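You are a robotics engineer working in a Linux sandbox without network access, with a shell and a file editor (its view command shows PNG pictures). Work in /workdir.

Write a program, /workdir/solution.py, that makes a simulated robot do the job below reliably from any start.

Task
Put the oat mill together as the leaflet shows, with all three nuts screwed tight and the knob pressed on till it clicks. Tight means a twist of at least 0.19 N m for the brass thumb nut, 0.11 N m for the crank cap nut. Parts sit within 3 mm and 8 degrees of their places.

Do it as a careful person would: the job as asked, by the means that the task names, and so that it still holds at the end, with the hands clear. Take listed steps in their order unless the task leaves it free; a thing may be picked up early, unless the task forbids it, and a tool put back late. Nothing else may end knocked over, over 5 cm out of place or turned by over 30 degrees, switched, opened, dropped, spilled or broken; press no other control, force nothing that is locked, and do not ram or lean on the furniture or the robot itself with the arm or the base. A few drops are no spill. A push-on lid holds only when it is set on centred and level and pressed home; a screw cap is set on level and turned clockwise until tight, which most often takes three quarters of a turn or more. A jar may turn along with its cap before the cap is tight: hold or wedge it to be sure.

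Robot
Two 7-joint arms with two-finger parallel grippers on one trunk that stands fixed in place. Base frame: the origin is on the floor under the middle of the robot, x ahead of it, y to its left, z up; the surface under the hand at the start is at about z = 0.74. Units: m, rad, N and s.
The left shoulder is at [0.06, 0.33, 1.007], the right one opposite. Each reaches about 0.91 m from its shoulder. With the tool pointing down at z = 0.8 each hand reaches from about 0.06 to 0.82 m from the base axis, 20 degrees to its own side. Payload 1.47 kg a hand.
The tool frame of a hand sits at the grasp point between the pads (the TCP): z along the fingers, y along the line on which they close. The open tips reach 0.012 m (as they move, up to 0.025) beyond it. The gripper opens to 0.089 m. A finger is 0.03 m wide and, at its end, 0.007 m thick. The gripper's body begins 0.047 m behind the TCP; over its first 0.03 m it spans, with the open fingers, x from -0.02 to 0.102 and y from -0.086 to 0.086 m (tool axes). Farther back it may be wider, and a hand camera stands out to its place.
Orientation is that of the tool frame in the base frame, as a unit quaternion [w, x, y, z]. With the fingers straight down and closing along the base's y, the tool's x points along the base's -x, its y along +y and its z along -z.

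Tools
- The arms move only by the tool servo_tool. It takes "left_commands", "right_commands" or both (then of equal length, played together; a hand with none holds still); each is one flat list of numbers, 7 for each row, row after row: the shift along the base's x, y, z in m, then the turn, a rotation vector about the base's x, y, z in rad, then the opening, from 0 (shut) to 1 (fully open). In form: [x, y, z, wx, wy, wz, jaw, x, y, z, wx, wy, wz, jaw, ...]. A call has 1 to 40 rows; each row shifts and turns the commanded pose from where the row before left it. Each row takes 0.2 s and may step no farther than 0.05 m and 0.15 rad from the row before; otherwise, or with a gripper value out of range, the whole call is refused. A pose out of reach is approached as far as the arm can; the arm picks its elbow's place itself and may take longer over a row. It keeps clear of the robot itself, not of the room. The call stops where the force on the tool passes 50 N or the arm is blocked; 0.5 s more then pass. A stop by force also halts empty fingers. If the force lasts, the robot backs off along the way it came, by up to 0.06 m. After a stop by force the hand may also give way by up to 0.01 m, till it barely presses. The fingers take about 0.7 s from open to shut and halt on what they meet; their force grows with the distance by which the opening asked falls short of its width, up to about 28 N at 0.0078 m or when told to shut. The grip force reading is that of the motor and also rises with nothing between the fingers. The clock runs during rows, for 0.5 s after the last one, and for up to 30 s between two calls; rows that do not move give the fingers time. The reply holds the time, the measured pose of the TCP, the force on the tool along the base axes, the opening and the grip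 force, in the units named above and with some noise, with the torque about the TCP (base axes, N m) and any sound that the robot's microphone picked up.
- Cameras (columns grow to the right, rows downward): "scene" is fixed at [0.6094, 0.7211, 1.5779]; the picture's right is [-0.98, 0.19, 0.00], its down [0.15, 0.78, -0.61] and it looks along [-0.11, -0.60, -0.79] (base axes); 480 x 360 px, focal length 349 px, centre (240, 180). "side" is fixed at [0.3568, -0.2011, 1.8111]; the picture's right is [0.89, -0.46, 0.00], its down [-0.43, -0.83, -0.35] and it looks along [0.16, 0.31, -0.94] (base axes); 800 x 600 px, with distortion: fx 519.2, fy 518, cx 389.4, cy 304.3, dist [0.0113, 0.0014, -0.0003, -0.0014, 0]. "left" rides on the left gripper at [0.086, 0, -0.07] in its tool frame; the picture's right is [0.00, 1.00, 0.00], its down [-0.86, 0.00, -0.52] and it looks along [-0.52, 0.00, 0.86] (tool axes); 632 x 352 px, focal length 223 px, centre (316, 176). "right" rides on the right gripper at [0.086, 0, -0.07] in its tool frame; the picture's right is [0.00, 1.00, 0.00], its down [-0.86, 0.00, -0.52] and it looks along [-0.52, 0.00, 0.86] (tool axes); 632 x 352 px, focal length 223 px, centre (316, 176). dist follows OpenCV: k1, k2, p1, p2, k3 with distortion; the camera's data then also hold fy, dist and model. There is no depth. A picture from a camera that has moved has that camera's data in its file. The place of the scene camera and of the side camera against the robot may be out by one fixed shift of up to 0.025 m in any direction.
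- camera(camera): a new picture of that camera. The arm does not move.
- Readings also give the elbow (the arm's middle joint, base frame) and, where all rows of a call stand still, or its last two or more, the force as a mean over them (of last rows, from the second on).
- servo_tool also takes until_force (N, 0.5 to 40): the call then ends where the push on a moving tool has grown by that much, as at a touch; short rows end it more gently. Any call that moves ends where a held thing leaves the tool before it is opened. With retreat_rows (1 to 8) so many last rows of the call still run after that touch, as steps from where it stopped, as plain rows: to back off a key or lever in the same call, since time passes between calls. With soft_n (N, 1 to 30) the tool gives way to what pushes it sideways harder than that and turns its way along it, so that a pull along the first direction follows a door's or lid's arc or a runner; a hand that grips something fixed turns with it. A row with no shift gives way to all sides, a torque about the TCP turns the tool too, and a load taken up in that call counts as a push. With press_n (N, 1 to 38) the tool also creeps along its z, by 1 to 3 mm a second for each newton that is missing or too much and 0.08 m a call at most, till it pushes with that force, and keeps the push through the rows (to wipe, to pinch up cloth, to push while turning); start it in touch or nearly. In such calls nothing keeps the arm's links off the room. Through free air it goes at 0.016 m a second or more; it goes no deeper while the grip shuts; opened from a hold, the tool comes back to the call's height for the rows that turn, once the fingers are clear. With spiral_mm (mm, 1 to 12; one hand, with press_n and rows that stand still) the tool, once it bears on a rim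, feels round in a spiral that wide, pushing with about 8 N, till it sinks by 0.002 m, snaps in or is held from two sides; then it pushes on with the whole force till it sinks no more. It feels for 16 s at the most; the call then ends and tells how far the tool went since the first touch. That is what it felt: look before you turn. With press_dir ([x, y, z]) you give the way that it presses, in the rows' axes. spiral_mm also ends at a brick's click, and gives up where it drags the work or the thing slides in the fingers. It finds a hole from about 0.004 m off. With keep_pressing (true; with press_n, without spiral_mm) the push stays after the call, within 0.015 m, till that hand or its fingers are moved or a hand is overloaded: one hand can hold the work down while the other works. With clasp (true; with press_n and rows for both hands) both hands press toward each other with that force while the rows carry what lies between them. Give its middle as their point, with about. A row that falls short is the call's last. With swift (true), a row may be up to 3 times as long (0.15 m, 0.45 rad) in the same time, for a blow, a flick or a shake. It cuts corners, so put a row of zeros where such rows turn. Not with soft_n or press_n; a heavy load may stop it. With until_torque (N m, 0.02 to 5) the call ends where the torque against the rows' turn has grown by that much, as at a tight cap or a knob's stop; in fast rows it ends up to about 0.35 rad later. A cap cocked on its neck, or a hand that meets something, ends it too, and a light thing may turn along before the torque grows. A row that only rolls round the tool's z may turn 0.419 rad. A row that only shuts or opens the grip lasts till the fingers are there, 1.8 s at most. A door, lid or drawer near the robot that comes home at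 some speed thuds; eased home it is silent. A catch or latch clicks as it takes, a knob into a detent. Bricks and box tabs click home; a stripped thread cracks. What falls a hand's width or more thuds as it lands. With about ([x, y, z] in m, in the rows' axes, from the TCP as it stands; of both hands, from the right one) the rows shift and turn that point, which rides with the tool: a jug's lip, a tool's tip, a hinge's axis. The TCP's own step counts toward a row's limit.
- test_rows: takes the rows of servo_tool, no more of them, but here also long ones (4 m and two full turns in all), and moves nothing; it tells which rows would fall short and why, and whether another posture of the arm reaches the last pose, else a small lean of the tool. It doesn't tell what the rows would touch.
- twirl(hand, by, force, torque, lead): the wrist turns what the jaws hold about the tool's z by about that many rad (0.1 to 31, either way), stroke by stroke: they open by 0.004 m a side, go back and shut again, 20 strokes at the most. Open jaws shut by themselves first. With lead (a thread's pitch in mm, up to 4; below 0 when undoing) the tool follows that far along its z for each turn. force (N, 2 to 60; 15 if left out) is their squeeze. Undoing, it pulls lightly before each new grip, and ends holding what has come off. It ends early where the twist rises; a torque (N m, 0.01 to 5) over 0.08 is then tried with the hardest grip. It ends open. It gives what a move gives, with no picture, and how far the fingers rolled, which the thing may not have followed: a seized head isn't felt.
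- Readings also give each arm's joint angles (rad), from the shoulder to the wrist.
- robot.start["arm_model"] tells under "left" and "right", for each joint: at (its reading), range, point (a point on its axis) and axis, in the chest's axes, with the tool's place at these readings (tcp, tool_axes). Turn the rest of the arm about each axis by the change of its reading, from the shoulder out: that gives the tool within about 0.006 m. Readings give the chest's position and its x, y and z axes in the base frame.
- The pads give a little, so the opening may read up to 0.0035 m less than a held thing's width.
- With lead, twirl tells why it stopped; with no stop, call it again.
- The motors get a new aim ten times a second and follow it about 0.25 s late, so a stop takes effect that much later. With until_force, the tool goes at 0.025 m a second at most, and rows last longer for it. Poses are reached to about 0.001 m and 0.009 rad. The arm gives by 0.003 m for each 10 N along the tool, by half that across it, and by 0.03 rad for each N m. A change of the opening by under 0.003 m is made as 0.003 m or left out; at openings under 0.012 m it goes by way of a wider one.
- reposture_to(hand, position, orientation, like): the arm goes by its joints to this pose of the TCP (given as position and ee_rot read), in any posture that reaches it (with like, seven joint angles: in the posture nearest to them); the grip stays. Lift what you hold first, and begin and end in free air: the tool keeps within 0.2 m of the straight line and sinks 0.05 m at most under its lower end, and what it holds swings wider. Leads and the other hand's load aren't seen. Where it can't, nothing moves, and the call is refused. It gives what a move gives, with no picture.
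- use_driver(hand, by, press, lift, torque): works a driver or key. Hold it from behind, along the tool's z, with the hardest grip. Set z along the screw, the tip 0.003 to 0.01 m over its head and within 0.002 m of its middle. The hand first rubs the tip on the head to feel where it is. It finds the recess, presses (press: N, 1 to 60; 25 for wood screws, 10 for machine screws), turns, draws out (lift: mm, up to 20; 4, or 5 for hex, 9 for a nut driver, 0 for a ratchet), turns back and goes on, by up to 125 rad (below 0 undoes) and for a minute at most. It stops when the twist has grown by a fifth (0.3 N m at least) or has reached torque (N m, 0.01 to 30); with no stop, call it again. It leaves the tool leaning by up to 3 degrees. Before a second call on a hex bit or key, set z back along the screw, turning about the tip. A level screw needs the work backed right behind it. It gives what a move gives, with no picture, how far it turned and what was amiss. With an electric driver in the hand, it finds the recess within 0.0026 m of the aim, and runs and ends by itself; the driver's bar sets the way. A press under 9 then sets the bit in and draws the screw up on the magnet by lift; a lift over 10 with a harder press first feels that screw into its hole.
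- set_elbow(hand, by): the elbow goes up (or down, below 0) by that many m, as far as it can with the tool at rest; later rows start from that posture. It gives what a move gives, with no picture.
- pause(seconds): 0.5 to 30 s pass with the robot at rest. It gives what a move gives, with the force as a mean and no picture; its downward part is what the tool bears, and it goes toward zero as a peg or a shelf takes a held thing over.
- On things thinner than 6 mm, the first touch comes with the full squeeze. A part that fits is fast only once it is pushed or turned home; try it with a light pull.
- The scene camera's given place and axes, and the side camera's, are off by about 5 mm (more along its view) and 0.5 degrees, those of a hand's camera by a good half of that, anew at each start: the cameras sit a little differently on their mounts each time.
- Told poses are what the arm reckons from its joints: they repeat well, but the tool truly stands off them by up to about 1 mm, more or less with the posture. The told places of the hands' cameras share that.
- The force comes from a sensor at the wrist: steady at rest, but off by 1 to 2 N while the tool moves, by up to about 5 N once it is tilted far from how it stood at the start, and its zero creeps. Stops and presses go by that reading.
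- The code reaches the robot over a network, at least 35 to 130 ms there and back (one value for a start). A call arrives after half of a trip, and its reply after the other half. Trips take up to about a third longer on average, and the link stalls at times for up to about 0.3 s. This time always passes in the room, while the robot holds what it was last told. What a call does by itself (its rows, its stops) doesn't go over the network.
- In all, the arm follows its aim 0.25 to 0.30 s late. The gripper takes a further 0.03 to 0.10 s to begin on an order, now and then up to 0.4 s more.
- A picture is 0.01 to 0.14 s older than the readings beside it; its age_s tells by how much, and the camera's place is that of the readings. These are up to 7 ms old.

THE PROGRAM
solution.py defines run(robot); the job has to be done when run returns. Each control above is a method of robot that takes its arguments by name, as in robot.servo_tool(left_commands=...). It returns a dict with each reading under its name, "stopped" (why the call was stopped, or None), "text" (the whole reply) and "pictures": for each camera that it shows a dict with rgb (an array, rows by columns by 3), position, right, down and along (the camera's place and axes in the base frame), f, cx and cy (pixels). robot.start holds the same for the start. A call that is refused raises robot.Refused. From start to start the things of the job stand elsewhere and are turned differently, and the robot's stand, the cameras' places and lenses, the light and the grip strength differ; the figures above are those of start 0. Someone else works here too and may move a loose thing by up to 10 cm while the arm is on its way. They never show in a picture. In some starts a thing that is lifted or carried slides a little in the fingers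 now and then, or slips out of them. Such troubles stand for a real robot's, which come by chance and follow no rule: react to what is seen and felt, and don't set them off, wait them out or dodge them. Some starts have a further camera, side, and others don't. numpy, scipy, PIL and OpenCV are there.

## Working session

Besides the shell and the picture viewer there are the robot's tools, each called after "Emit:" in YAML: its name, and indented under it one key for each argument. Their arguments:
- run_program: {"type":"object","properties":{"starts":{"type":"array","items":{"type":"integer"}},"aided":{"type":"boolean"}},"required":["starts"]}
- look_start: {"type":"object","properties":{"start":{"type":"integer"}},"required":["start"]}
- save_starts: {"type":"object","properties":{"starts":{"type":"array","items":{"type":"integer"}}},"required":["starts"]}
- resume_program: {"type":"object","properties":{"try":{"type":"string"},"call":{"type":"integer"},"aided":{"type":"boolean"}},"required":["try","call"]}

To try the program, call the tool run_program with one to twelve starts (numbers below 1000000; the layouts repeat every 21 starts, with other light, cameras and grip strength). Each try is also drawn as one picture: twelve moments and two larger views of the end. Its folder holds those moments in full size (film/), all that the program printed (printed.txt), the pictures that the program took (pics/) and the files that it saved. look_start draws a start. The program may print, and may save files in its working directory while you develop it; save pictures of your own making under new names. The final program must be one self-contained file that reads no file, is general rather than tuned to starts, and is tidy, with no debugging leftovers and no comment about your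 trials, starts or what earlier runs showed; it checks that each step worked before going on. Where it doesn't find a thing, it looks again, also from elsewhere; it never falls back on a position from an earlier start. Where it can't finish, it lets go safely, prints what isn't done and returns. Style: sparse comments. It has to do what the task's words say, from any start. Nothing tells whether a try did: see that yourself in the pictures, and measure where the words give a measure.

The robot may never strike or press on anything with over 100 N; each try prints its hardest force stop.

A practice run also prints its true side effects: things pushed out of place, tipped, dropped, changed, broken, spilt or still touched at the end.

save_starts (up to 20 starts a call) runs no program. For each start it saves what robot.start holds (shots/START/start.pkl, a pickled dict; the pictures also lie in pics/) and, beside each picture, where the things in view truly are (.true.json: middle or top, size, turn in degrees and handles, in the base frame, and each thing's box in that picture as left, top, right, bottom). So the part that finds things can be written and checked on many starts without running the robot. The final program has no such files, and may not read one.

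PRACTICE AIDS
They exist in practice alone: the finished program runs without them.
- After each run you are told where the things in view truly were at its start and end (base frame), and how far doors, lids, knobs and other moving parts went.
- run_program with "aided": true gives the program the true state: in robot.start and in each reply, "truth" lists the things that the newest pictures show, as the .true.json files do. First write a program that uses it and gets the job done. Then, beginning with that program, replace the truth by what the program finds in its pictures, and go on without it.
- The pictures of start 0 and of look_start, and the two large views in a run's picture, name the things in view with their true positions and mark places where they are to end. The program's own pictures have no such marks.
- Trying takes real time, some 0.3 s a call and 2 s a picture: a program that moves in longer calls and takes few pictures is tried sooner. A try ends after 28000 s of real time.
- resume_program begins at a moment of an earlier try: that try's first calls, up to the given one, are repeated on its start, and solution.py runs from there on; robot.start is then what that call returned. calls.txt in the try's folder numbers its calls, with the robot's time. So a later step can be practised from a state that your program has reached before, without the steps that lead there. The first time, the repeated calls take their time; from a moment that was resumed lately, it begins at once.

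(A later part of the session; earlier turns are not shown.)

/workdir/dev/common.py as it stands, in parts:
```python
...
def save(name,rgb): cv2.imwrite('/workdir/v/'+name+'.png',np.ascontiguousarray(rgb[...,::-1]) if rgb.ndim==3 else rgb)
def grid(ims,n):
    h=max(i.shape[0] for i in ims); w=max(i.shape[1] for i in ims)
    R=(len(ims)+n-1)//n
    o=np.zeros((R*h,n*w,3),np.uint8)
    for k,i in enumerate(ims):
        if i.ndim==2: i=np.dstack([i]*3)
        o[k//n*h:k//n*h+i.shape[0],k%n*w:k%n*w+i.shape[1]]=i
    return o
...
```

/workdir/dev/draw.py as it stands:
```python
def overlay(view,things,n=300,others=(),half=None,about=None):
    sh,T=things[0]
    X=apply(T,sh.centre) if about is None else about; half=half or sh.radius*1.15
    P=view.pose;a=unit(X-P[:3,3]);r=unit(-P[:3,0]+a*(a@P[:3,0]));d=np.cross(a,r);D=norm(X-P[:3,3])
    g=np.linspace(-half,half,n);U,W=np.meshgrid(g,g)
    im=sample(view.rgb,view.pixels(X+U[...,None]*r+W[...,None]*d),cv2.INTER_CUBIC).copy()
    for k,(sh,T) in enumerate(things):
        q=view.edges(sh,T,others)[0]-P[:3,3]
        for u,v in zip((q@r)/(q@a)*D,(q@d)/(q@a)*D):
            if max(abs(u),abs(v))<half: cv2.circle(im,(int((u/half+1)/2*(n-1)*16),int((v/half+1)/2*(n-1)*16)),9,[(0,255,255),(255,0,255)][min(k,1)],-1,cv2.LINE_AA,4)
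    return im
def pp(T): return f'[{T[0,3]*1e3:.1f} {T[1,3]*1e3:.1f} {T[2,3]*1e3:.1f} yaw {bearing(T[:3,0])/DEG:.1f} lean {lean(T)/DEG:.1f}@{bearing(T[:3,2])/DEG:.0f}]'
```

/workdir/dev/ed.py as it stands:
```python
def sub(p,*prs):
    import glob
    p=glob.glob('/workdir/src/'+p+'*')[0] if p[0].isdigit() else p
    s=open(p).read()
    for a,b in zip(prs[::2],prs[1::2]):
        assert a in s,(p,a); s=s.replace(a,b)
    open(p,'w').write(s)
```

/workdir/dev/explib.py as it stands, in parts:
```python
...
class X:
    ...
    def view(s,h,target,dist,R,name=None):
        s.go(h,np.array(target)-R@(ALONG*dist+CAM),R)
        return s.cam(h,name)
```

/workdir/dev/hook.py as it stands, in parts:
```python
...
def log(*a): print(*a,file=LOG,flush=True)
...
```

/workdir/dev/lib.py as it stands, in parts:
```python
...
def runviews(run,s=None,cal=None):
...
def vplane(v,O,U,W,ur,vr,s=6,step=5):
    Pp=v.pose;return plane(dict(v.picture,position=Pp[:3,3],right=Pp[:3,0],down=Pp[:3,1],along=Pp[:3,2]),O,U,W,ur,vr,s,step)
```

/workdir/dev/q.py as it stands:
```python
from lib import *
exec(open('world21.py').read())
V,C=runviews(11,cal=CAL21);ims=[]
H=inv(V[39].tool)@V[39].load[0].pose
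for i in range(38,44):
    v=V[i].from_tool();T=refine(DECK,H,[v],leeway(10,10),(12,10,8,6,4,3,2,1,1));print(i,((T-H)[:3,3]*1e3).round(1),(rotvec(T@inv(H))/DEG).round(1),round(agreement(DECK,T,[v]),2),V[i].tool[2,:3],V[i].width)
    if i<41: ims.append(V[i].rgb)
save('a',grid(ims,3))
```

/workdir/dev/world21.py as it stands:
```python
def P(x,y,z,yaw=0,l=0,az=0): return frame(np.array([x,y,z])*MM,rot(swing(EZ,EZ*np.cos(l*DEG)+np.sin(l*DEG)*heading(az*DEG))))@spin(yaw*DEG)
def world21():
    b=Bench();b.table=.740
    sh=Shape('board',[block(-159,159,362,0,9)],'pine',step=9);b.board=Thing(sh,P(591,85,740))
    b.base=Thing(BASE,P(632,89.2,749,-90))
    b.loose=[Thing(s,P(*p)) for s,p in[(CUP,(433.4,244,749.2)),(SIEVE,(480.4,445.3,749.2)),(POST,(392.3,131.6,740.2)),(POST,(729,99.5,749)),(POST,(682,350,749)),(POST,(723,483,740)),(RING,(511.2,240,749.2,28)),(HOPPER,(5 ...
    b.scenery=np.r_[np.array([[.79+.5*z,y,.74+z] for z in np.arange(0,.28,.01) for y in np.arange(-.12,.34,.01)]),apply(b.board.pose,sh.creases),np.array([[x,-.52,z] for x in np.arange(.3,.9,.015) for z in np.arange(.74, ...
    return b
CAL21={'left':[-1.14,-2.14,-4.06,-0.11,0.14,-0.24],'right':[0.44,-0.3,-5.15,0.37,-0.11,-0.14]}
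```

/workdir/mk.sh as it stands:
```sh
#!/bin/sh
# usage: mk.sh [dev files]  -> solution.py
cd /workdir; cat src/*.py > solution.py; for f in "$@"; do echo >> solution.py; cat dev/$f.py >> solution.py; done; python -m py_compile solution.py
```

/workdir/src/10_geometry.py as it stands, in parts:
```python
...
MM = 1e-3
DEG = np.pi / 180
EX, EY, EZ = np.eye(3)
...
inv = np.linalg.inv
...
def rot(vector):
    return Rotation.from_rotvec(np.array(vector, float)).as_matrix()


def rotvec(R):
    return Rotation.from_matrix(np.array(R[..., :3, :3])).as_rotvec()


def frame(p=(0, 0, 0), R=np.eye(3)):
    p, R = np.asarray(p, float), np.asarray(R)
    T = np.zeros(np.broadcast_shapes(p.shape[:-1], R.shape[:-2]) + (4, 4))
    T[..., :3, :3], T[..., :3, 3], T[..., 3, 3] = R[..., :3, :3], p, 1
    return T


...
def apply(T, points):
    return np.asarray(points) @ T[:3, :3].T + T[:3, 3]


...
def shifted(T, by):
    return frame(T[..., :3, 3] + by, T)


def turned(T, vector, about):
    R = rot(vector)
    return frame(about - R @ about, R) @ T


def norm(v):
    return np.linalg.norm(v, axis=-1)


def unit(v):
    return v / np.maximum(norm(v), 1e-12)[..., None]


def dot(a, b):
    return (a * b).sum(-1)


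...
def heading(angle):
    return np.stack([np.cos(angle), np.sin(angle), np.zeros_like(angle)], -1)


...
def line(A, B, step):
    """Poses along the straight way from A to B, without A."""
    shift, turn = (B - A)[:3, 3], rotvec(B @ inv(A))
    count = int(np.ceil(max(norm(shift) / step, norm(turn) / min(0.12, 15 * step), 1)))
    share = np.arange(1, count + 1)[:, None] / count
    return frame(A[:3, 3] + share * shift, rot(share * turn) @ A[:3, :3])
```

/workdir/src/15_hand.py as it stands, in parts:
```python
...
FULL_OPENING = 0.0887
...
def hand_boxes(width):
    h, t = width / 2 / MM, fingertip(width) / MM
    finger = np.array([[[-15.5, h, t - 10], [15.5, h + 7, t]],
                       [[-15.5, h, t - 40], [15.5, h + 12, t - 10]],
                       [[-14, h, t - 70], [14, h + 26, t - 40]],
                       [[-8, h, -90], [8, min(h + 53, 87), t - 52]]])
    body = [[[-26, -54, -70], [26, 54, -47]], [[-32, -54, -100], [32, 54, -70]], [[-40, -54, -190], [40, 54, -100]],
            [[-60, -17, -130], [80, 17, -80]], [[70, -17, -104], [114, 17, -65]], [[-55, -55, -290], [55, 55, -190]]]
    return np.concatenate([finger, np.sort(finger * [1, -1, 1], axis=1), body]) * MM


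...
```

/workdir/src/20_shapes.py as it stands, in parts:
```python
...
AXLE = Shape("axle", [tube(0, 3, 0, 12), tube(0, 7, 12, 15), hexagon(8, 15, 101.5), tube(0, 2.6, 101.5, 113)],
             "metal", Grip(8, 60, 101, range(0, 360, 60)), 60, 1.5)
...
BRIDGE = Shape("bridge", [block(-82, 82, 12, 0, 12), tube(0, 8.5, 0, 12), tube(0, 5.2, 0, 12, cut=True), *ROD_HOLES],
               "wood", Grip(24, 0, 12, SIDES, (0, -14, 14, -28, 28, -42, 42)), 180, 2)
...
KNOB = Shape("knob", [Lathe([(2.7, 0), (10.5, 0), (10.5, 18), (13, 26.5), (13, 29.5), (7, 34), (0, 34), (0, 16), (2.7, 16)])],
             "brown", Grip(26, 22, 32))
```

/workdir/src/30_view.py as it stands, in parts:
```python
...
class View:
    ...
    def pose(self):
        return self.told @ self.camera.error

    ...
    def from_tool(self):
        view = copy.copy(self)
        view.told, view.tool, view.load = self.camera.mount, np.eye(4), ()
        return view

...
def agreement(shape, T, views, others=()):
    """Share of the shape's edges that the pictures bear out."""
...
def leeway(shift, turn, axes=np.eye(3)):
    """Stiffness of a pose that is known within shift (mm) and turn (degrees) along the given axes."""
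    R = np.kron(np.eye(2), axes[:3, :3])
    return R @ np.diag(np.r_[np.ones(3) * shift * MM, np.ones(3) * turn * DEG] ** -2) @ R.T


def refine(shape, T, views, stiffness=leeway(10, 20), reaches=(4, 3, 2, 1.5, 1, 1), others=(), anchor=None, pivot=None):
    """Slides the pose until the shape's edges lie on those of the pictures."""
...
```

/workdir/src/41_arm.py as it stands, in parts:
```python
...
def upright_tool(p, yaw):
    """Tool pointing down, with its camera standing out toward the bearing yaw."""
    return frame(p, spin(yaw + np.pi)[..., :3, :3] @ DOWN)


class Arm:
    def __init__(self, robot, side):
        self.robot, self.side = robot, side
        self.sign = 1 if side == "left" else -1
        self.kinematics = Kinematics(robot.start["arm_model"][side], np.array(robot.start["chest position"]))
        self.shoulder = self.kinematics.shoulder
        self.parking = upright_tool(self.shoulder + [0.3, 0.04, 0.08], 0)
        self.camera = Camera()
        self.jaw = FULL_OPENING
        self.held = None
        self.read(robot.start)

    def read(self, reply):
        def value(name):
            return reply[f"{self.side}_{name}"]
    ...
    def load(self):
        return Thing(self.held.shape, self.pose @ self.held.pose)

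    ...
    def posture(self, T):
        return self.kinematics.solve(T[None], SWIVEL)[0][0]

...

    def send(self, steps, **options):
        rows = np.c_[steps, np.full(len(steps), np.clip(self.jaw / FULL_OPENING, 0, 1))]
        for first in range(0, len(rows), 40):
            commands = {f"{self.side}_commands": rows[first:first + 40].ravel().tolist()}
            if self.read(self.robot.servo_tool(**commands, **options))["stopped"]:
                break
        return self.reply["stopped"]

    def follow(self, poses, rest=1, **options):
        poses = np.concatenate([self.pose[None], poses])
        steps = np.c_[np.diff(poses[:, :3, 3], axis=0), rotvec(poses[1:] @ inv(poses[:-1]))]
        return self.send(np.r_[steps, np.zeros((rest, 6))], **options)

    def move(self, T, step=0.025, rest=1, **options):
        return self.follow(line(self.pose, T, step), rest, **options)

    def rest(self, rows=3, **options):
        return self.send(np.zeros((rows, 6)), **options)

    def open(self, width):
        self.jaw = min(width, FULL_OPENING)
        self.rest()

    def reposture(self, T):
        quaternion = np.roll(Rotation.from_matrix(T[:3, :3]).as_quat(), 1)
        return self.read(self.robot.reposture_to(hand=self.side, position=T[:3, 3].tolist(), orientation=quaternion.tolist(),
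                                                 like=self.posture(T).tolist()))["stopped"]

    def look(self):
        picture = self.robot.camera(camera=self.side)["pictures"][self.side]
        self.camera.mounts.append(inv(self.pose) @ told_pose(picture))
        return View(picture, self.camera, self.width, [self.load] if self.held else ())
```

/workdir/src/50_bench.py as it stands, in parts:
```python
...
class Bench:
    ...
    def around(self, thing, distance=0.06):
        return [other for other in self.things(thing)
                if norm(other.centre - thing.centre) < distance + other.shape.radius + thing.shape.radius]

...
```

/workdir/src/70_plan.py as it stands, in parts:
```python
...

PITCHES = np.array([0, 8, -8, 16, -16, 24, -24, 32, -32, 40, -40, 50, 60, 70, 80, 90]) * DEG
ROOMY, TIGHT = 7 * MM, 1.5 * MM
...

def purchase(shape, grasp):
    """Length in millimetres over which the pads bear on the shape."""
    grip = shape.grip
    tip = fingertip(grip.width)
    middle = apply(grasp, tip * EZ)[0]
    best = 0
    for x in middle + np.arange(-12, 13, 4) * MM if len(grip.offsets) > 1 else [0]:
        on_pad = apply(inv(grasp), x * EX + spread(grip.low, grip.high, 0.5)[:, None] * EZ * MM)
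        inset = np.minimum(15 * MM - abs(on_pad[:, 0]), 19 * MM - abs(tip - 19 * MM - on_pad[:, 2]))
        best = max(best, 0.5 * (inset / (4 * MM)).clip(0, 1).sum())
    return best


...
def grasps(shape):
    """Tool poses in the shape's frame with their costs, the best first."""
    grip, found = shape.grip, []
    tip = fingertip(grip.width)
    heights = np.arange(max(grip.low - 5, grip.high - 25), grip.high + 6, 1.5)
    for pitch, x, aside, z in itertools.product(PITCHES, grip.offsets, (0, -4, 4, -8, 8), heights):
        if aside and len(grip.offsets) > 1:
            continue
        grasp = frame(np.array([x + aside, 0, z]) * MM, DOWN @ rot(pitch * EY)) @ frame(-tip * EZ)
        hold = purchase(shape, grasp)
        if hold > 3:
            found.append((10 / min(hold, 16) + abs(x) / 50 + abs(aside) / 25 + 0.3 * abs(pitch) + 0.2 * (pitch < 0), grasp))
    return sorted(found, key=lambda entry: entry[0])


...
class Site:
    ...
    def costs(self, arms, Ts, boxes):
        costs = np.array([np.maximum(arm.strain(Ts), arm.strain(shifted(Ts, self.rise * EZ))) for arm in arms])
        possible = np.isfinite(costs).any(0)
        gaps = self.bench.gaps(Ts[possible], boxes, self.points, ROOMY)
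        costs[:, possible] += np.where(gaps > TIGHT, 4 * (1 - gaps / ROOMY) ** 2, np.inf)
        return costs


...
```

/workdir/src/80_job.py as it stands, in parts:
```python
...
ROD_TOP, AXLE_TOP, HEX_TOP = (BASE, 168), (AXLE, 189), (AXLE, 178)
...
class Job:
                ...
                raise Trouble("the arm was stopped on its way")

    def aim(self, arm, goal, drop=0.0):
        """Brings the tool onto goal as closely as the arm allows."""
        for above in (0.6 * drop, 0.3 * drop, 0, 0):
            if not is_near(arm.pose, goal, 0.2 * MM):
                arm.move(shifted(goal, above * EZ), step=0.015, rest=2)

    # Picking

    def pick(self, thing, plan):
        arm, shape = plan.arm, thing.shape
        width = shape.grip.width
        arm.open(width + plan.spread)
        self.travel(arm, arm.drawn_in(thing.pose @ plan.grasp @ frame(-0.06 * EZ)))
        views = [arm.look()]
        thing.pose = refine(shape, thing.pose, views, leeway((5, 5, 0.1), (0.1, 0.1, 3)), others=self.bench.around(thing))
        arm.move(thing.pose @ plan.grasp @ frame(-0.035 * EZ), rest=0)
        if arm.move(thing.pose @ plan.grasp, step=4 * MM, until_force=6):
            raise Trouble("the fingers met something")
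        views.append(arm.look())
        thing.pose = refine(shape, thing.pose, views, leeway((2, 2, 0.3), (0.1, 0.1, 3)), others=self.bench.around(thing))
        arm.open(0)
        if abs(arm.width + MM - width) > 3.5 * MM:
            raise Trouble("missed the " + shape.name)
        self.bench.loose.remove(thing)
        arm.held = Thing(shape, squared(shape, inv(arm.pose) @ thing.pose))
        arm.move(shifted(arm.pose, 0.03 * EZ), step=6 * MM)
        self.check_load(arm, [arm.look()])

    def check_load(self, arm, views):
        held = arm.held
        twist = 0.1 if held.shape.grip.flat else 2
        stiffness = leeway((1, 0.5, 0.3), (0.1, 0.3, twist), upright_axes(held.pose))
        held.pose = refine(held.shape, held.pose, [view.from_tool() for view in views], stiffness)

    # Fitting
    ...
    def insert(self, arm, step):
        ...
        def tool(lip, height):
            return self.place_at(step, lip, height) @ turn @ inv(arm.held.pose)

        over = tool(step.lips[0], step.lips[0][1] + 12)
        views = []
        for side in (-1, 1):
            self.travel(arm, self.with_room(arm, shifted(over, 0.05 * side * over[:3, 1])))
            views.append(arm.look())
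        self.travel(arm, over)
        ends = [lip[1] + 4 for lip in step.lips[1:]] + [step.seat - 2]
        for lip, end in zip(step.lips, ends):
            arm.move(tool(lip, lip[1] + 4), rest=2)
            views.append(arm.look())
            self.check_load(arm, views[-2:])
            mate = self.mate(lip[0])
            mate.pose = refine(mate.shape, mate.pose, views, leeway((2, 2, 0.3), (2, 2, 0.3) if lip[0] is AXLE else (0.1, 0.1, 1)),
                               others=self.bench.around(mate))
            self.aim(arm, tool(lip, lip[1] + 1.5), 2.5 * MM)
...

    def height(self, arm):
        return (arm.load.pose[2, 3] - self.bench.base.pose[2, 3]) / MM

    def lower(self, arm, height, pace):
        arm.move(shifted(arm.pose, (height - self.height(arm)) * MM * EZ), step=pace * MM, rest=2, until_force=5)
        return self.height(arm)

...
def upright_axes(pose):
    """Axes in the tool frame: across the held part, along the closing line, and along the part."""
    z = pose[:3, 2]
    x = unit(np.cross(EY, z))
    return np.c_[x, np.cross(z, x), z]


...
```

View /workdir/v/a.png

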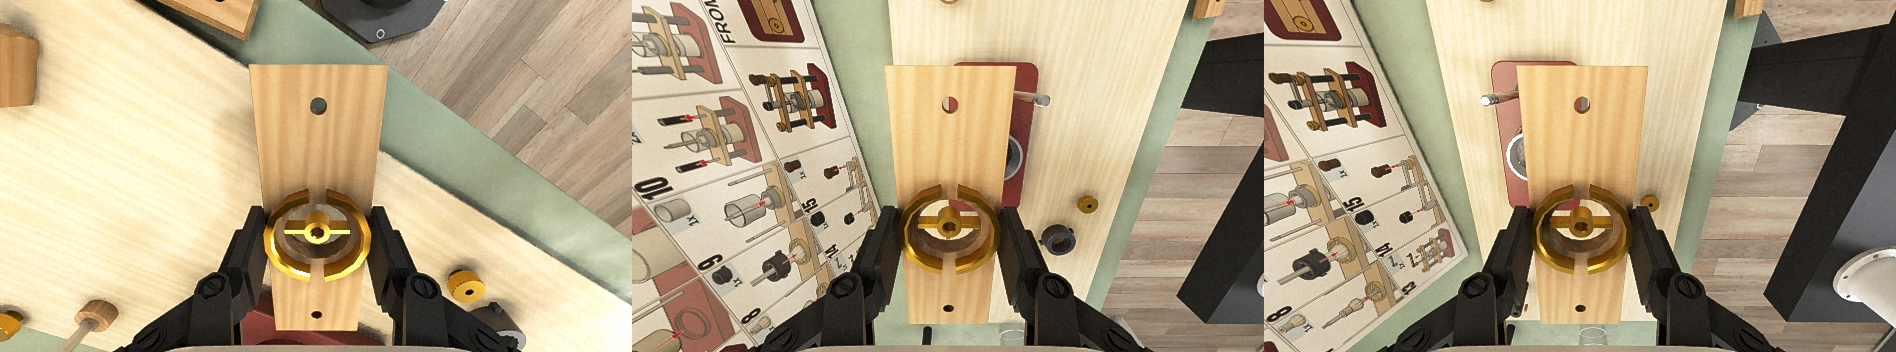

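```bash
cd /workdir/dev && python - <<'E'
from ed import sub
sub('15','''    body = [[[-26, -54, -70], [26, 54, -47]], [[-32, -54, -100], [32, 54, -70]], [[-40, -54, -190], [40, 54, -100]],
            [[-60, -17, -130], [80, 17, -80]], [[70, -17, -104], [114, 17, -65]], [[-55, -55, -290], [55, 55, -190]]]
''','''    body = [[[-22, -54, -60], [22, 54, -47]], [[-26, -54, -77], [26, 54, -60]], [[-32, -54, -100], [32, 54, -77]],
            [[-40, -54, -190], [40, 54, -100]], [[-60, -17, -130], [80, 17, -80]], [[70, -17, -104], [114, 17, -65]],
            [[-55, -55, -290], [55, 55, -190]]]
''')
sub('70','PITCHES = np.array([0, 8, -8, 16, -16, 24, -24, 32, -32, 40, -40, 50, 60, 70, 80, 90]) * DEG','PITCHES = np.r_[-35:40:5, 40:100:10] * DEG',
'def purchase(shape, grasp):\n    """Length in millimetres over which the pads bear on the shape."""','def purchase(shape, grasp):\n    """Length in millimetres over which the pads bear on the shape."""',
'''        if hold > 3:
            found.append((10 / min(hold, 16) + abs(x) / 50''','''        if hold > 3:
            weakness = 6 / min(hold, 16) + 5 / (1 + min(purchase(shape, shifted(grasp, 6 * MM * EZ)), 16))
            found.append((weakness + abs(x) / 50''','4 * (1 - gaps / ROOMY) ** 2','4 * (1 - gaps / ROOMY) ** 3')
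sub('80','''        stiffness = leeway((1, 0.5, 0.3), (0.1, 0.3, twist), upright_axes(held.pose))
        held.pose = refine(held.shape, held.pose, [view.from_tool() for view in views], stiffness)
''','''        views, down = [view.from_tool() for view in views], unit(-arm.pose[2, :3] * [1, 0, 1])
        slides = np.arange(0, 16) * MM
        slide = max(slides, key=lambda by: agreement(held.shape, shifted(held.pose, by * down), views) - 0.04 * (by > 0))
        stiffness = leeway((0.3, 0.5, 1.5 if slide else 0.2), (0.1, 0.2, twist), upright_axes(held.pose))
        held.pose = refine(held.shape, shifted(held.pose, slide * down), views, stiffness, (2, 1.5, 1, 1))
''')
E
python q.py | head -1; cd ..; ./mk.sh draw hook world21 e1
```

```text
38 [-0.4  0.6  0.6] [-0.2 -0.2  0. ] 0.51 [ 0.1395 -0.003  -0.9902] 0.0559
```

Emit:
run_program:
  starts: [21]

```text
start 21: the program ran to its end; ended at 333 s after 221 calls; force stops 0; side effects: none; picture: runs/012_start21/film.png
truly, at the start (base frame, m): flour cup middle [0.434, 0.244, 0.767], turned 93.0 degrees; flour sieve middle [0.481, 0.445, 0.758], turned 94.0 degrees; spacer post middle [0.393, 0.132, 0.768], turned 20.0 degrees; spacer post middle [0.723, 0.483, 0.768], turned 167.0 degrees; spacer post middle [0.682, 0.35, 0.777], turned -90.0 degrees; spacer post middle [0.729, 0.1, 0.777], turned 131.0 degrees; burr deck middle [0.477, 0.034, 0.759], turned -149.0 degrees; mill axle middle [0.682, -0.075, 0.806], turned -90.0 degrees; cone burr middle [0.723, -0.264, 0.763], turned -174.0 degrees; ring burr middle [0.512, 0.24, 0.76], turned 28.0 degrees; mill hopper middle [0.556, 0.467, 0.767], turned -4.0 degrees; mill bridge middle [0.414, -0.131, 0.752], turned 98.0 degrees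; mill crank middle [0.484, -0.219, 0.761], turned -90.0 degrees; brass thumb nut middle [0.482, 0.177, 0.757], turned 74.0 degrees; brass thumb nut middle [0.733, -0.145, 0.757], turned -73.0 degrees; crank cap nut middle [0.592, -0.215, 0.758], turned -90.0 degrees
truly, at the end (base frame, m): flour cup middle [0.631, 0.09, 0.787], turned 172.0 degrees; flour sieve middle [0.632, 0.09, 0.809], turned -100.0 degrees; spacer post middle [0.632, 0.156, 0.797], turned -79.0 degrees; spacer post middle [0.723, 0.483, 0.768], turned 167.0 degrees; spacer post middle [0.682, 0.35, 0.777], turned -90.0 degrees; spacer post middle [0.632, 0.023, 0.797], turned -119.0 degrees; burr deck middle [0.632, 0.09, 0.835], turned 90.0 degrees; mill axle middle [0.509, 0.122, 0.754], turned 7.0 degrees; cone burr middle [0.723, -0.264, 0.763], turned -174.0 degrees; ring burr middle [0.512, 0.24, 0.76], turned 28.0 degrees; mill hopper middle [0.556, 0.467, 0.767], turned -4.0 degrees; mill bridge middle [0.414, -0.131, 0.752], turned 98.0 degrees; mill crank middle [0.484, -0.219, 0.761], turned -90.0 degrees; brass thumb nut middle [0.482, 0.177, 0.757], turned 74.0 degrees; brass thumb nut middle [0.733, -0.145, 0.757], turned -73.0 degrees; crank cap nut middle [0.592, -0.215, 0.758], turned -90.0 degrees
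```

```bash
cd /workdir; grep -E "HEIGHT|check_load" runs/012_start21/log.txt | sed 's/  */ /g;s/\[[^]]*yaw[^]]*\]//' ; awk '/STEP axle/,0' runs/012_start21/log.txt | sed 's/  */ /g' | cut -c1-220 | sed -n '2p;9,22p'
```

```text
 fit2 check_load flour cup v[2]  moved [-0.1 -0. -0. ] [-0. -0.1 -0. ] ag 0.52
 fit3 check_load flour cup v[4, 5]  moved [ 0.1 -0.4 0.1] [-0. -0.2 -0. ] ag 0.55
HEIGHT 20.671200109770304 want 20
 fit8 check_load flour sieve v[11]  moved [-0.5 -0.2 -0.2] [ 0. 0. -0.] ag 0.50
 fit9 check_load flour sieve v[13, 14]  moved [ 0.2 -0.2 0.2] [-0. 0.1 0. ] ag 0.52
HEIGHT 51.465744360895236 want 51
 fit14 check_load spacer post v[20]  moved [-0.2 -0.2 -0.1] [-0. -0. 0.] ag 0.54
 fit15 check_load spacer post v[22, 23]  moved [-0. 0.3 0.1] [-0. 0. -0.] ag 0.56
HEIGHT 19.54756067471064 want 20
 fit20 check_load spacer post v[30]  moved [-0.3 -0.3 -0.2] [ 0. -0. -0.] ag 0.55
 fit21 check_load spacer post v[32, 33]  moved [-0.1 -0.1 -0.1] [ 0. -0.1 0. ] ag 0.55
HEIGHT 20.512590994064773 want 20
 fit26 check_load burr deck v[39]  moved [ 0.3 -0.4 0.1] [ 0. -0.1 0. ] ag 0.48
 fit27 check_load burr deck v[41, 42]  moved [-0. 0.1 0.1] [ 0. 0. -0.] ag 0.51
HEIGHT 157.28192748527758 want 76
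 fit32 check_load axle v[48]  moved [-0. 0.2 0. ] [-0. -0. 0.] ag 0.48
 log('HEIGHT',J.height(a),'want',st.seat)
 #180 272s r servo 3 [0. 0. 0.] -> [ 359.9 -290.1 1086.6] F [-0.6 -0.2 -0.3] w23.7 
 fit31 pick axle v[46, 47] [681.8 -75.6 749.1 yaw -89.6 lean 0.0@83] moved [-0.4 0.1 -0. ] [-0. -0. 0.] ag 0.54
 #188 283s r servo 3 [0. 0. 0.] -> [682.2 -75.9 850.1] F [-0.4 0. -0.2] w8.0 
 #189 285s r servo 7 [ 0. 0. 30.] -> [682.3 -76.3 880.6] F [-0.5 -0.4 -0.9] w8.0 
 fit32 check_load axle v[48] [-0.5 0.2 101.0 yaw 90.0 lean 180.0@-2] moved [-0. 0.2 0. ] [-0. -0. 0.] ag 0.48
 #191 287s r servo 9 [-27.8 -11.3 177.4] -> [ 653.6 -87.9 1057.9] F [-0.5 -0.2 -0.7] w8.0 
 #192 289s r repos -> [ 519.4 60.4 1058.3] F [-0.6 -0.2 -0.7] w8.0 
 #193 292s r servo 10 [ 0.4 0. -200.3] -> [519.8 60.4 856.7] F [-0.6 -0.2 -0.6] w8.0 
 #194 295s r servo 11 [ 0. 0. -8.4] {'until_force': 5} -> [520. 60.7 850.2] F [-0.3 -0.1 0.6] w8.0 
 #195 296s r servo 3 [0. 0. 0.] -> [519.8 60.6 849. ] F [-0.4 -0.2 -0.1] w16.8 
 #196 298s r servo 5 [ 0. 0. 30.] -> [519.7 60.4 879.5] F [-0.5 -0.3 -0.4] w16.8 
plan 7.915461097718796 left lean 0.0
 #197 305s l servo 3 [0. 0. 0.] -> [ 359.9 369.8 1087.3] F [-0.6 -0.6 -0.3] w24.4 
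 #198 306s r servo 4 [ 0. 0. 50.] -> [519.7 60.5 929.3] F [-0.5 -0.3 -0.5] w16.8 
 #199 308s r repos -> [ 359.5 -290.5 1087. ] F [-1. -0.8 0. ] w16.8 
```

```bash
cd /workdir; awk '/STEP burr deck/,/STEP axle/' runs/012_start21/log.txt | sed 's/  */ /g' | cut -c1-220 | tail -16; cd dev; cat > q.py <<'E'
from lib import *
exec(open('world21.py').read())
V,C=runviews(12,cal=CAL21);ims=[]
for i in (41,43,44):
    v=V[i];T=v.load[0].pose
    for x in(-.066,.066):
        O=apply(T,(x,0,.012))
        if norm((O-v.eye)[:2])<.08: ims.append(vplane(v,O,T[:3,0],T[:3,1],(-9,9),(-9,9),16,1))
V,C=runviews(11,cal=CAL21)
for i,O in[(50,(.632,.1555,.749)),(50,(.632,.0235,.749)),(52,(.632,.1555,.749)),(52,(.632,.0235,.749))]:
    v=V[i];ims.append(vplane(v,O,unit(np.cross(EZ,v.eye-O)),-EZ,(-9,9),(-174,-148),14,2))
save('a',grid(ims,7))
E
python q.py
```

```text
 #165 251s l servo 2 [ -0.4 0.8 -24.4] -> [630.4 77.2 952.3] F [ 0. -0.5 -1.2] w55.9 
 #166 252s l servo 3 [ 0.9 -1.2 -7.6] -> [631.6 76. 944.8] F [-0.2 -0.5 -1.5] w55.9 
 fit27 check_load burr deck v[41, 42] [-14.2 -0.3 24.4 yaw 0.0 lean 180.0@14] moved [-0. 0.1 0.1] [ 0. 0. -0.] ag 0.51
 fit28 insert base v[40, 41, 42] [631.7 90.1 748.3 yaw -90.0 lean 0.1@134] moved [-0.1 0.3 -0.1] [ 0.1 -0.1 0. ] ag 0.71
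 #168 253s l servo 3 [-0.3 0. -1.1] -> [631.5 76. 944.4] F [-0.3 -0.5 -1.6] w55.9 
 #169 255s l servo 3 [-0.2 0. -1.5] -> [630.8 75.3 942.6] F [-0.5 -0.6 -1.3] w55.9 
 #170 256s l servo 3 [ 0.5 0.7 -0.4] -> [632.2 76.1 942.3] F [-0.3 -0.5 -1. ] w55.9 
 #171 257s l servo 3 [-0.9 -0.1 -0.1] -> [630.7 76.3 942.2] F [-0.2 -0.5 -0.9] w55.9 
 #173 259s l servo 9 [ 0. 0. -6.5] {'until_force': 5} -> [631.6 76.1 935.9] F [ 0.2 -0.7 -0.8] w55.9 
 #174 261s l servo 18 [ 0. 0. -79.2] {'until_force': 5} -> [631.6 75.9 930. ] F [-0.2 -0.7 -1. ] w55.9 {'stopped': "stopped in row 4 (left hand): touch; the commanded pose now lies on the row's line, as far along as the 
 #175 262s l servo 40 [ 0. 0. -47.6] {'until_force': 5} -> [631.5 76.2 930. ] F [-0.1 -0.8 0.1] w55.9 {'stopped': "stopped in row 4 (left hand): touch; the commanded pose now lies on the row's line, as far along as the t
HEIGHT 157.28192748527758 want 76
 #177 264s l servo 3 [0. 0. 0.] -> [631.6 76.2 930. ] F [-0.4 -0.6 -0.2] w65.5 
 #178 265s l servo 5 [ 0. 0. 30.] -> [631. 76.1 960. ] F [-0.4 -0.6 -0.2] w65.5 
 fit29 go burr deck v[45] [631.5 93.4 905.6 yaw -90.6 lean 0.2@82] moved [-0.3 3. 0.1] [-0. -0. -0.6] ag 0.06
STEP axle
```

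View /workdir/v/a.png

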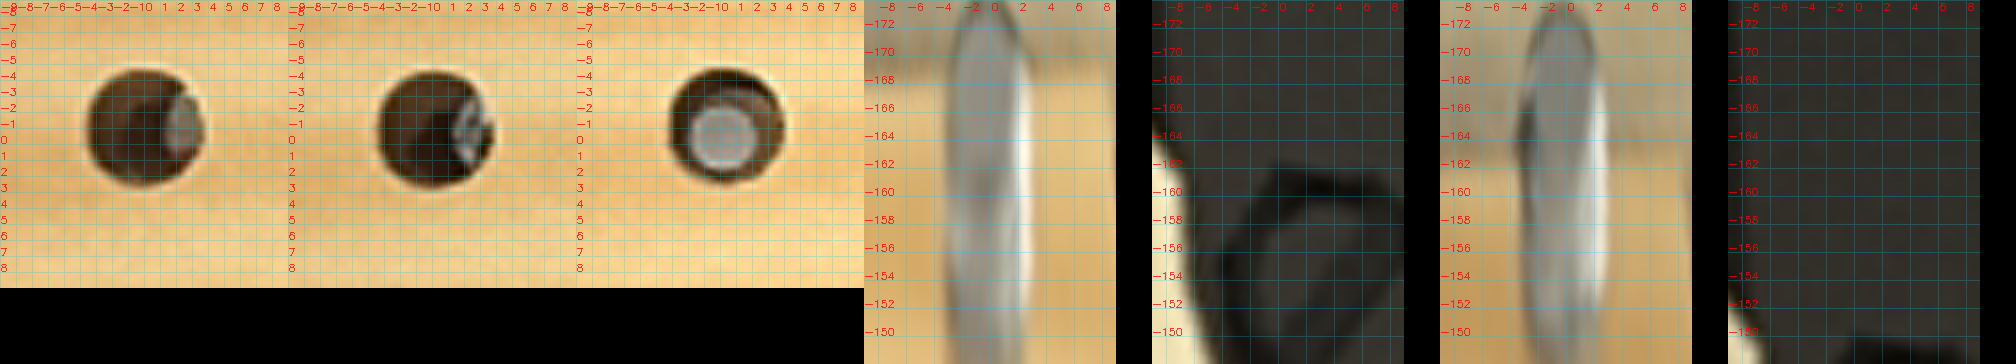

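```bash
cd /workdir; cat > dev/e2.py <<'E'

def run(robot):
    a=Arm(robot,'left');rng=np.random.default_rng(0)
    for p,yaw,pitch in[((.6,.15,1.03),1.5,0),((.55,.1,1.03),-.5,.5)]:
        T=upright_tool(p,yaw)@frame(R=rot(EY*pitch));a.reposture(T)
        def rep(n): log(n,((a.pose-T)[:3,3]*1e3).round(1),(rotvec(a.pose@inv(T))/DEG).round(2))
        rep('repost')
        for i in range(2): a.rest(2);rep('rest')
        a.read(robot.pause(seconds=1));rep('pause')
        for d,n,r in[((0,0,-10),2,0),((0,0,-4),4,0),((0,0,-3),3,0),((.5,0,-3),3,0),((0,.5,-3),3,0),((0,0,-3),3,1),((0,0,-3),3,2),((0,0,0),2,0),((30,0,0),2,0),((0,0,-4),4,0),((-30,20,20),2,1),((0,0,-4),4,0),((.5,0,0),1,2),((-.5,0,0),1,2),((0,0,-20),5,0)]:
            d=np.array(d)*MM;T=shifted(T,d);a.send(np.r_[np.tile(np.r_[d/n,0,0,0],(n,1)),np.zeros((r,6))]);rep((tuple((d*1e3).tolist()),n,r))
E
./mk.sh draw hook e2
```

```text
(no output)
```

Emit:
run_program:
  starts: [21]

```text
start 21: the program ran to its end; ended at 54 s after 38 calls; force stops 0; side effects: none; picture: runs/013_start21/film.png
truly, at the start (base frame, m): flour cup middle [0.434, 0.244, 0.767], turned 93.0 degrees; flour sieve middle [0.481, 0.445, 0.758], turned 94.0 degrees; spacer post middle [0.393, 0.132, 0.768], turned 20.0 degrees; spacer post middle [0.723, 0.483, 0.768], turned 167.0 degrees; spacer post middle [0.682, 0.35, 0.777], turned -90.0 degrees; spacer post middle [0.729, 0.1, 0.777], turned 131.0 degrees; burr deck middle [0.477, 0.034, 0.759], turned -149.0 degrees; mill axle middle [0.682, -0.075, 0.806], turned -90.0 degrees; cone burr middle [0.723, -0.264, 0.763], turned -174.0 degrees; ring burr middle [0.512, 0.24, 0.76], turned 28.0 degrees; mill hopper middle [0.556, 0.467, 0.767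], turned -4.0 degrees; mill bridge middle [0.414, -0.131, 0.752], turned 98.0 degrees; mill crank middle [0.484, -0.219, 0.761], turned -90.0 degrees; brass thumb nut middle [0.482, 0.177, 0.757], turned 74.0 degrees; brass thumb nut middle [0.733, -0.145, 0.757], turned -73.0 degrees; crank cap nut middle [0.592, -0.215, 0.758], turned -90.0 degrees
truly, at the end (base frame, m): flour cup middle [0.434, 0.244, 0.767], turned 93.0 degrees; flour sieve middle [0.481, 0.445, 0.758], turned 94.0 degrees; spacer post middle [0.393, 0.132, 0.768], turned 20.0 degrees; spacer post middle [0.723, 0.483, 0.768], turned 167.0 degrees; spacer post middle [0.682, 0.35, 0.777], turned -90.0 degrees; spacer post middle [0.729, 0.1, 0.777], turned 131.0 degrees; burr deck middle [0.477, 0.034, 0.759], turned -149.0 degrees; mill axle middle [0.682, -0.075, 0.806], turned -90.0 degrees; cone burr middle [0.723, -0.264, 0.763], turned -174.0 degrees; ring burr middle [0.512, 0.24, 0.76], turned 28.0 degrees; mill hopper middle [0.556, 0.467, 0.767], turned -4.0 degrees; mill bridge middle [0.414, -0.131, 0.752], turned 98.0 degrees; mill crank middle [0.484, -0.219, 0.761], turned -90.0 degrees; brass thumb nut middle [0.482, 0.177, 0.757], turned 74.0 degrees; brass thumb nut middle [0.733, -0.145, 0.757], turned -73.0 degrees; crank cap nut middle [0.592, -0.215, 0.758], turned -90.0 degrees
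```

```bash
cd /workdir; cat runs/013_start21/log.txt | sed 's/  */ /g;s/\.0,/,/g'
```

```text
repost [-0.1 -0.1 0.3] [-0.25 -0.23 0.08]
rest [-0.2 0.3 0.2] [-0.09 -0.24 -0.08]
rest [-0.2 0.3 0.1] [-0.09 -0.24 -0.08]
pause [-0.1 0.3 0.1] [-0.09 -0.24 -0.08]
((0, 0, -10.0), 2, 0) [-0.2 0.3 0. ] [-0.09 -0.24 0.08]
((0, 0, -4.0), 4, 0) [-0.2 0.3 0.2] [-0.09 -0.24 0.08]
((0, 0, -3.0), 3, 0) [-0.4 0.2 -0.5] [-0.08 -0.08 0.08]
((0.5, 0, -3.0), 3, 0) [ 0.1 0.7 -0.7] [-0.08 -0.08 -0.08]
((0, 0.5, -3.0), 3, 0) [ 0.3 0. -0.2] [-0.09 -0.24 -0.08]
((0, 0, -3.0), 3, 1) [0.4 0. 0.2] [-0.09 -0.24 -0.08]
((0, 0, -3.0), 3, 2) [ 0.2 0. -0. ] [-0.09 -0.24 -0.08]
((0, 0, 0.0), 2, 0) [0.2 0. 0.1] [-0.09 -0.24 -0.08]
((30, 0, 0.0), 2, 0) [0.3 0.3 0.4] [-0.25 -0.07 0.08]
((0, 0, -4.0), 4, 0) [ 0. 0. -0.3] [-0.09 -0.24 0.08]
((-30, 20, 20.0), 2, 1) [-0.3 0. -0.2] [-0.25 -0.23 0.08]
((0, 0, -4.0), 4, 0) [-0.1 -0.3 -0. ] [-0.09 -0.24 -0.08]
((0.5, 0, 0.0), 1, 2) [0.1 0.6 0.1] [-0.09 -0.24 -0.08]
((-0.5, 0, 0.0), 1, 2) [-0.2 -0.2 0.3] [-0.09 -0.24 -0.08]
((0, 0, -20.0), 5, 0) [ 0.1 -0.3 -0.4] [-0.08 -0.08 0.08]
repost [-0.1 -0.2 0.6] [-0.17 -0.24 0.05]
rest [0.2 0. 0. ] [-0.19 -0.21 0.18]
rest [ 0.2 0. -0.1] [-0.19 -0.21 0.18]
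pause [ 0.2 0. -0.1] [-0.19 -0.21 0.18]
((0, 0, -10.0), 2, 0) [0.1 0.1 0.1] [-0.19 -0.21 0.18]
((0, 0, -4.0), 4, 0) [ 0.2 0.1 -0.3] [-0.17 -0.1 0.18]
((0, 0, -3.0), 3, 0) [ 0.2 0. -0.6] [-0.06 -0.13 0.2 ]
((0.5, 0, -3.0), 3, 0) [ 0.1 -0.2 0.5] [-0.19 -0.21 0.18]
((0, 0.5, -3.0), 3, 0) [ 0.6 0.2 -0.3] [-0.17 -0.1 0.18]
((0, 0, -3.0), 3, 1) [0.3 0.5 0.3] [-0.19 -0.21 0.18]
((0, 0, -3.0), 3, 2) [ 0.5 0.5 -0.1] [-0.19 -0.21 0.18]
((0, 0, 0.0), 2, 0) [ 0.5 0.5 -0. ] [-0.19 -0.21 0.18]
((30, 0, 0.0), 2, 0) [-0.1 0.2 -0.3] [-0.11 0.12 0.16]
((0, 0, -4.0), 4, 0) [-0.1 0.2 0.2] [-0.11 0. 0.06]
((-30, 20, 20.0), 2, 1) [0. 0.3 0.4] [-0.14 0.01 0.17]
((0, 0, -4.0), 4, 0) [ 0.1 0.1 -0.1] [-0.14 0.01 0.17]
((0.5, 0, 0.0), 1, 2) [-0.4 0.1 0.1] [-0.14 0.01 0.17]
((-0.5, 0, 0.0), 1, 2) [0.1 0.1 0.1] [-0.14 0.01 0.17]
((0, 0, -20.0), 5, 0) [ 0.7 0.3 -0.2] [-0. 0.09 0.19]
```

```bash
cd /workdir/dev && grep -h "lies on the row" ../runs/012_start21/log.txt | head -1 | cut -c100-400; python - <<'E'
from ed import sub
sub('41','''        self.read(robot.start)

''','''        self.read(robot.start)
        self.aim = self.pose

''','''    def send(self, steps, **options):
        rows = np.c_[steps, np.full(len(steps), np.clip(self.jaw / FULL_OPENING, 0, 1))]
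        for first in range(0, len(rows), 40):
            commands = {f"{self.side}_commands": rows[first:first + 40].ravel().tolist()}
            if self.read(self.robot.servo_tool(**commands, **options))["stopped"]:
                break
        return self.reply["stopped"]

    def follow(self, poses, rest=1, **options):
        poses = np.concatenate([self.pose[None], poses])
        steps = np.c_[np.diff(poses[:, :3, 3], axis=0), rotvec(poses[1:] @ inv(poses[:-1]))]
        return self.send(np.r_[steps, np.zeros((rest, 6))], **options)

    def move(self, T, step=0.025, rest=1, **options):
        return self.follow(line(self.pose, T, step), rest, **options)

    def rest(self, rows=3, **options):
        return self.send(np.zeros((rows, 6)), **options)
''','''    def follow(self, poses, **options):
        """Moves through the poses and returns why the arm stopped short, if it did."""
        poses = np.concatenate([self.aim[None], poses])
        steps = np.c_[np.diff(poses[:, :3, 3], axis=0), rotvec(poses[1:] @ inv(poses[:-1]))]
        rows = np.c_[steps, np.full(len(steps), self.jaw / FULL_OPENING)]
        for first in range(0, len(rows), 40):
            commands = {f"{self.side}_commands": rows[first:first + 40].ravel().tolist()}
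            stopped = self.read(self.robot.servo_tool(**commands, **options))["stopped"]
            if stopped:
                break
        if stopped and "row's line" in stopped:
            way = unit((poses[-1] - poses[0])[:3, 3])
            self.aim = shifted(self.aim, way * dot(way, (self.pose - self.aim)[:3, 3]))
        elif "press_n" in options and "spiral_mm" not in options and not stopped:
            self.aim = shifted(poses[-1], (self.pose - poses[-1])[2, 3] * EZ)
        else:
            self.aim = self.pose if stopped or "spiral_mm" in options else poses[-1]
        return stopped

    def move(self, T, step=0.025, rest=1, **options):
        return self.follow([*line(self.aim, T, step), *[T] * rest], **options)

    def rest(self, rows=3, **options):
        return self.follow([self.aim] * rows, **options)
''','''        return self.read(self.robot.reposture_to(hand=self.side, position=T[:3, 3].tolist(), orientation=quaternion.tolist(),
                                                 like=self.posture(T).tolist()))["stopped"]
''','''        stopped = self.read(self.robot.reposture_to(hand=self.side, position=T[:3, 3].tolist(), orientation=quaternion.tolist(),
                                                    like=self.posture(T).tolist()))["stopped"]
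        self.aim = self.pose if stopped else T
        return stopped
''')
s=open('../src/80_job.py').read()
a=s.index('    def aim(self');b=s.index('    # Picking');s=s[:a]+s[b:]
a=s.index('        ends = [lip[1] + 4');b=s.index('    def height(self')
s=s[:a]+'''        for lip, below in zip(step.lips, [lip[1] + 3 for lip in step.lips[1:]] + [step.seat + 1]):
            views.append(arm.look())
            self.check_load(arm, views[-2:])
            mate = self.mate(lip[0])
            mate.pose = refine(mate.shape, mate.pose, views, leeway((2, 2, 0.3), (2, 2, 0.3) if lip[0] is AXLE else (0.1, 0.1, 1)),
                               others=self.bench.around(mate))
            arm.move(tool(lip, self.height(arm)), step=4 * MM, rest=0)
            self.lower(arm, lip[1] + 4, 5)
            if step.torque or step.shape is KNOB:
                self.lower(arm, step.seat, 1)
                return
            self.sink(arm, max(lip[1] - 15, below), 1.2, 12 if lip is HEX_TOP and step.shape is not BRIDGE else 0.7)
        self.lower(arm, step.seat + 8, 5)
        self.lower(arm, step.seat - 2, 1.2)
        arm.look()

    def sink(self, arm, height, pace, twist):
        for radius in (0.8, 1.3, 2):
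            if self.lower(arm, height, pace) < height + 1:
                return
            share = np.linspace(0, 1, 19)[1:]
            size = np.minimum(1, 5 * np.minimum(share, 1 - share))
            centre = arm.load.centre
            arm.follow([shifted(turned(arm.aim, twist * DEG * np.sin(3 * np.pi * s) * EZ, centre), r * heading(5 * np.pi * s))
                        for s, r in zip(share, size * radius * MM)], press_n=3, press_dir=[0, 0, -1])

'''+s[b:]
s=s.replace('''        arm.move(shifted(arm.pose, (height - self.height(arm)) * MM * EZ), step=pace * MM, rest=2, until_force=5)
''','''        if self.height(arm) > height + 0.5:
            arm.move(shifted(arm.aim, (height - self.height(arm)) * MM * EZ), step=pace * MM, rest=2, until_force=4)
''').replace('shifted(arm.pose, 0.03','shifted(arm.aim, 0.03')
open('../src/80_job.py','w').write(s)
E
cd ..; ./mk.sh draw hook world21 e1
```

```text
w53.6 {'stopped': "stopped in row 10 (left hand): touch; the commanded pose now lies on the row's line, as far along as the tool got"} 
```

Emit:
run_program:
  starts: [21]

```text
start 21: the program ran to its end; ended at 1385 s after 566 calls; force stops 0; side effects: none; picture: runs/014_start21/film.png
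truly, at the start (base frame, m): flour cup middle [0.434, 0.244, 0.767], turned 93.0 degrees; flour sieve middle [0.481, 0.445, 0.758], turned 94.0 degrees; spacer post middle [0.393, 0.132, 0.768], turned 20.0 degrees; spacer post middle [0.723, 0.483, 0.768], turned 167.0 degrees; spacer post middle [0.682, 0.35, 0.777], turned -90.0 degrees; spacer post middle [0.729, 0.1, 0.777], turned 131.0 degrees; burr deck middle [0.477, 0.034, 0.759], turned -149.0 degrees; mill axle middle [0.682, -0.075, 0.806], turned -90.0 degrees; cone burr middle [0.723, -0.264, 0.763], turned -174.0 degrees; ring burr middle [0.512, 0.24, 0.76], turned 28.0 degrees; mill hopper middle [0.556, 0.467, 0.767], turned -4.0 degrees; mill bridge middle [0.414, -0.131, 0.752], turned 98.0 degrees; mill crank middle [0.484, -0.219, 0.761], turned -90.0 degrees; brass thumb nut middle [0.482, 0.177, 0.757], turned 74.0 degrees; brass thumb nut middle [0.733, -0.145, 0.757], turned -73.0 degrees; crank cap nut middle [0.592, -0.215, 0.758], turned -90.0 degrees
truly, at the end (base frame, m): flour cup middle [0.632, 0.09, 0.787], turned 172.0 degrees; flour sieve middle [0.632, 0.09, 0.809], turned 138.0 degrees; spacer post middle [0.632, 0.156, 0.797], turned -80.0 degrees; spacer post middle [0.632, 0.024, 0.865], turned -23.0 degrees; spacer post middle [0.631, 0.156, 0.865], turned -90.0 degrees; spacer post middle [0.632, 0.024, 0.797], turned -116.0 degrees; burr deck middle [0.632, 0.09, 0.835], turned 90.0 degrees; mill axle middle [0.631, 0.089, 0.882], turned -177.0 degrees; cone burr middle [0.632, 0.089, 0.854], turned -58.0 degrees; ring burr middle [0.632, 0.089, 0.848], turned 91.0 degrees; mill hopper middle [0.631, 0.09, 0.866], turned -32.0 degrees; mill bridge middle [0.631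, 0.09, 0.899], turned -90.0 degrees; mill crank middle [0.608, 0.118, 0.925], turned 129.0 degrees; brass thumb nut middle [0.632, 0.156, 0.913], turned -22.0 degrees; brass thumb nut middle [0.632, 0.024, 0.913], turned 111.0 degrees; crank cap nut middle [0.631, 0.089, 0.94], turned 58.0 degrees
```

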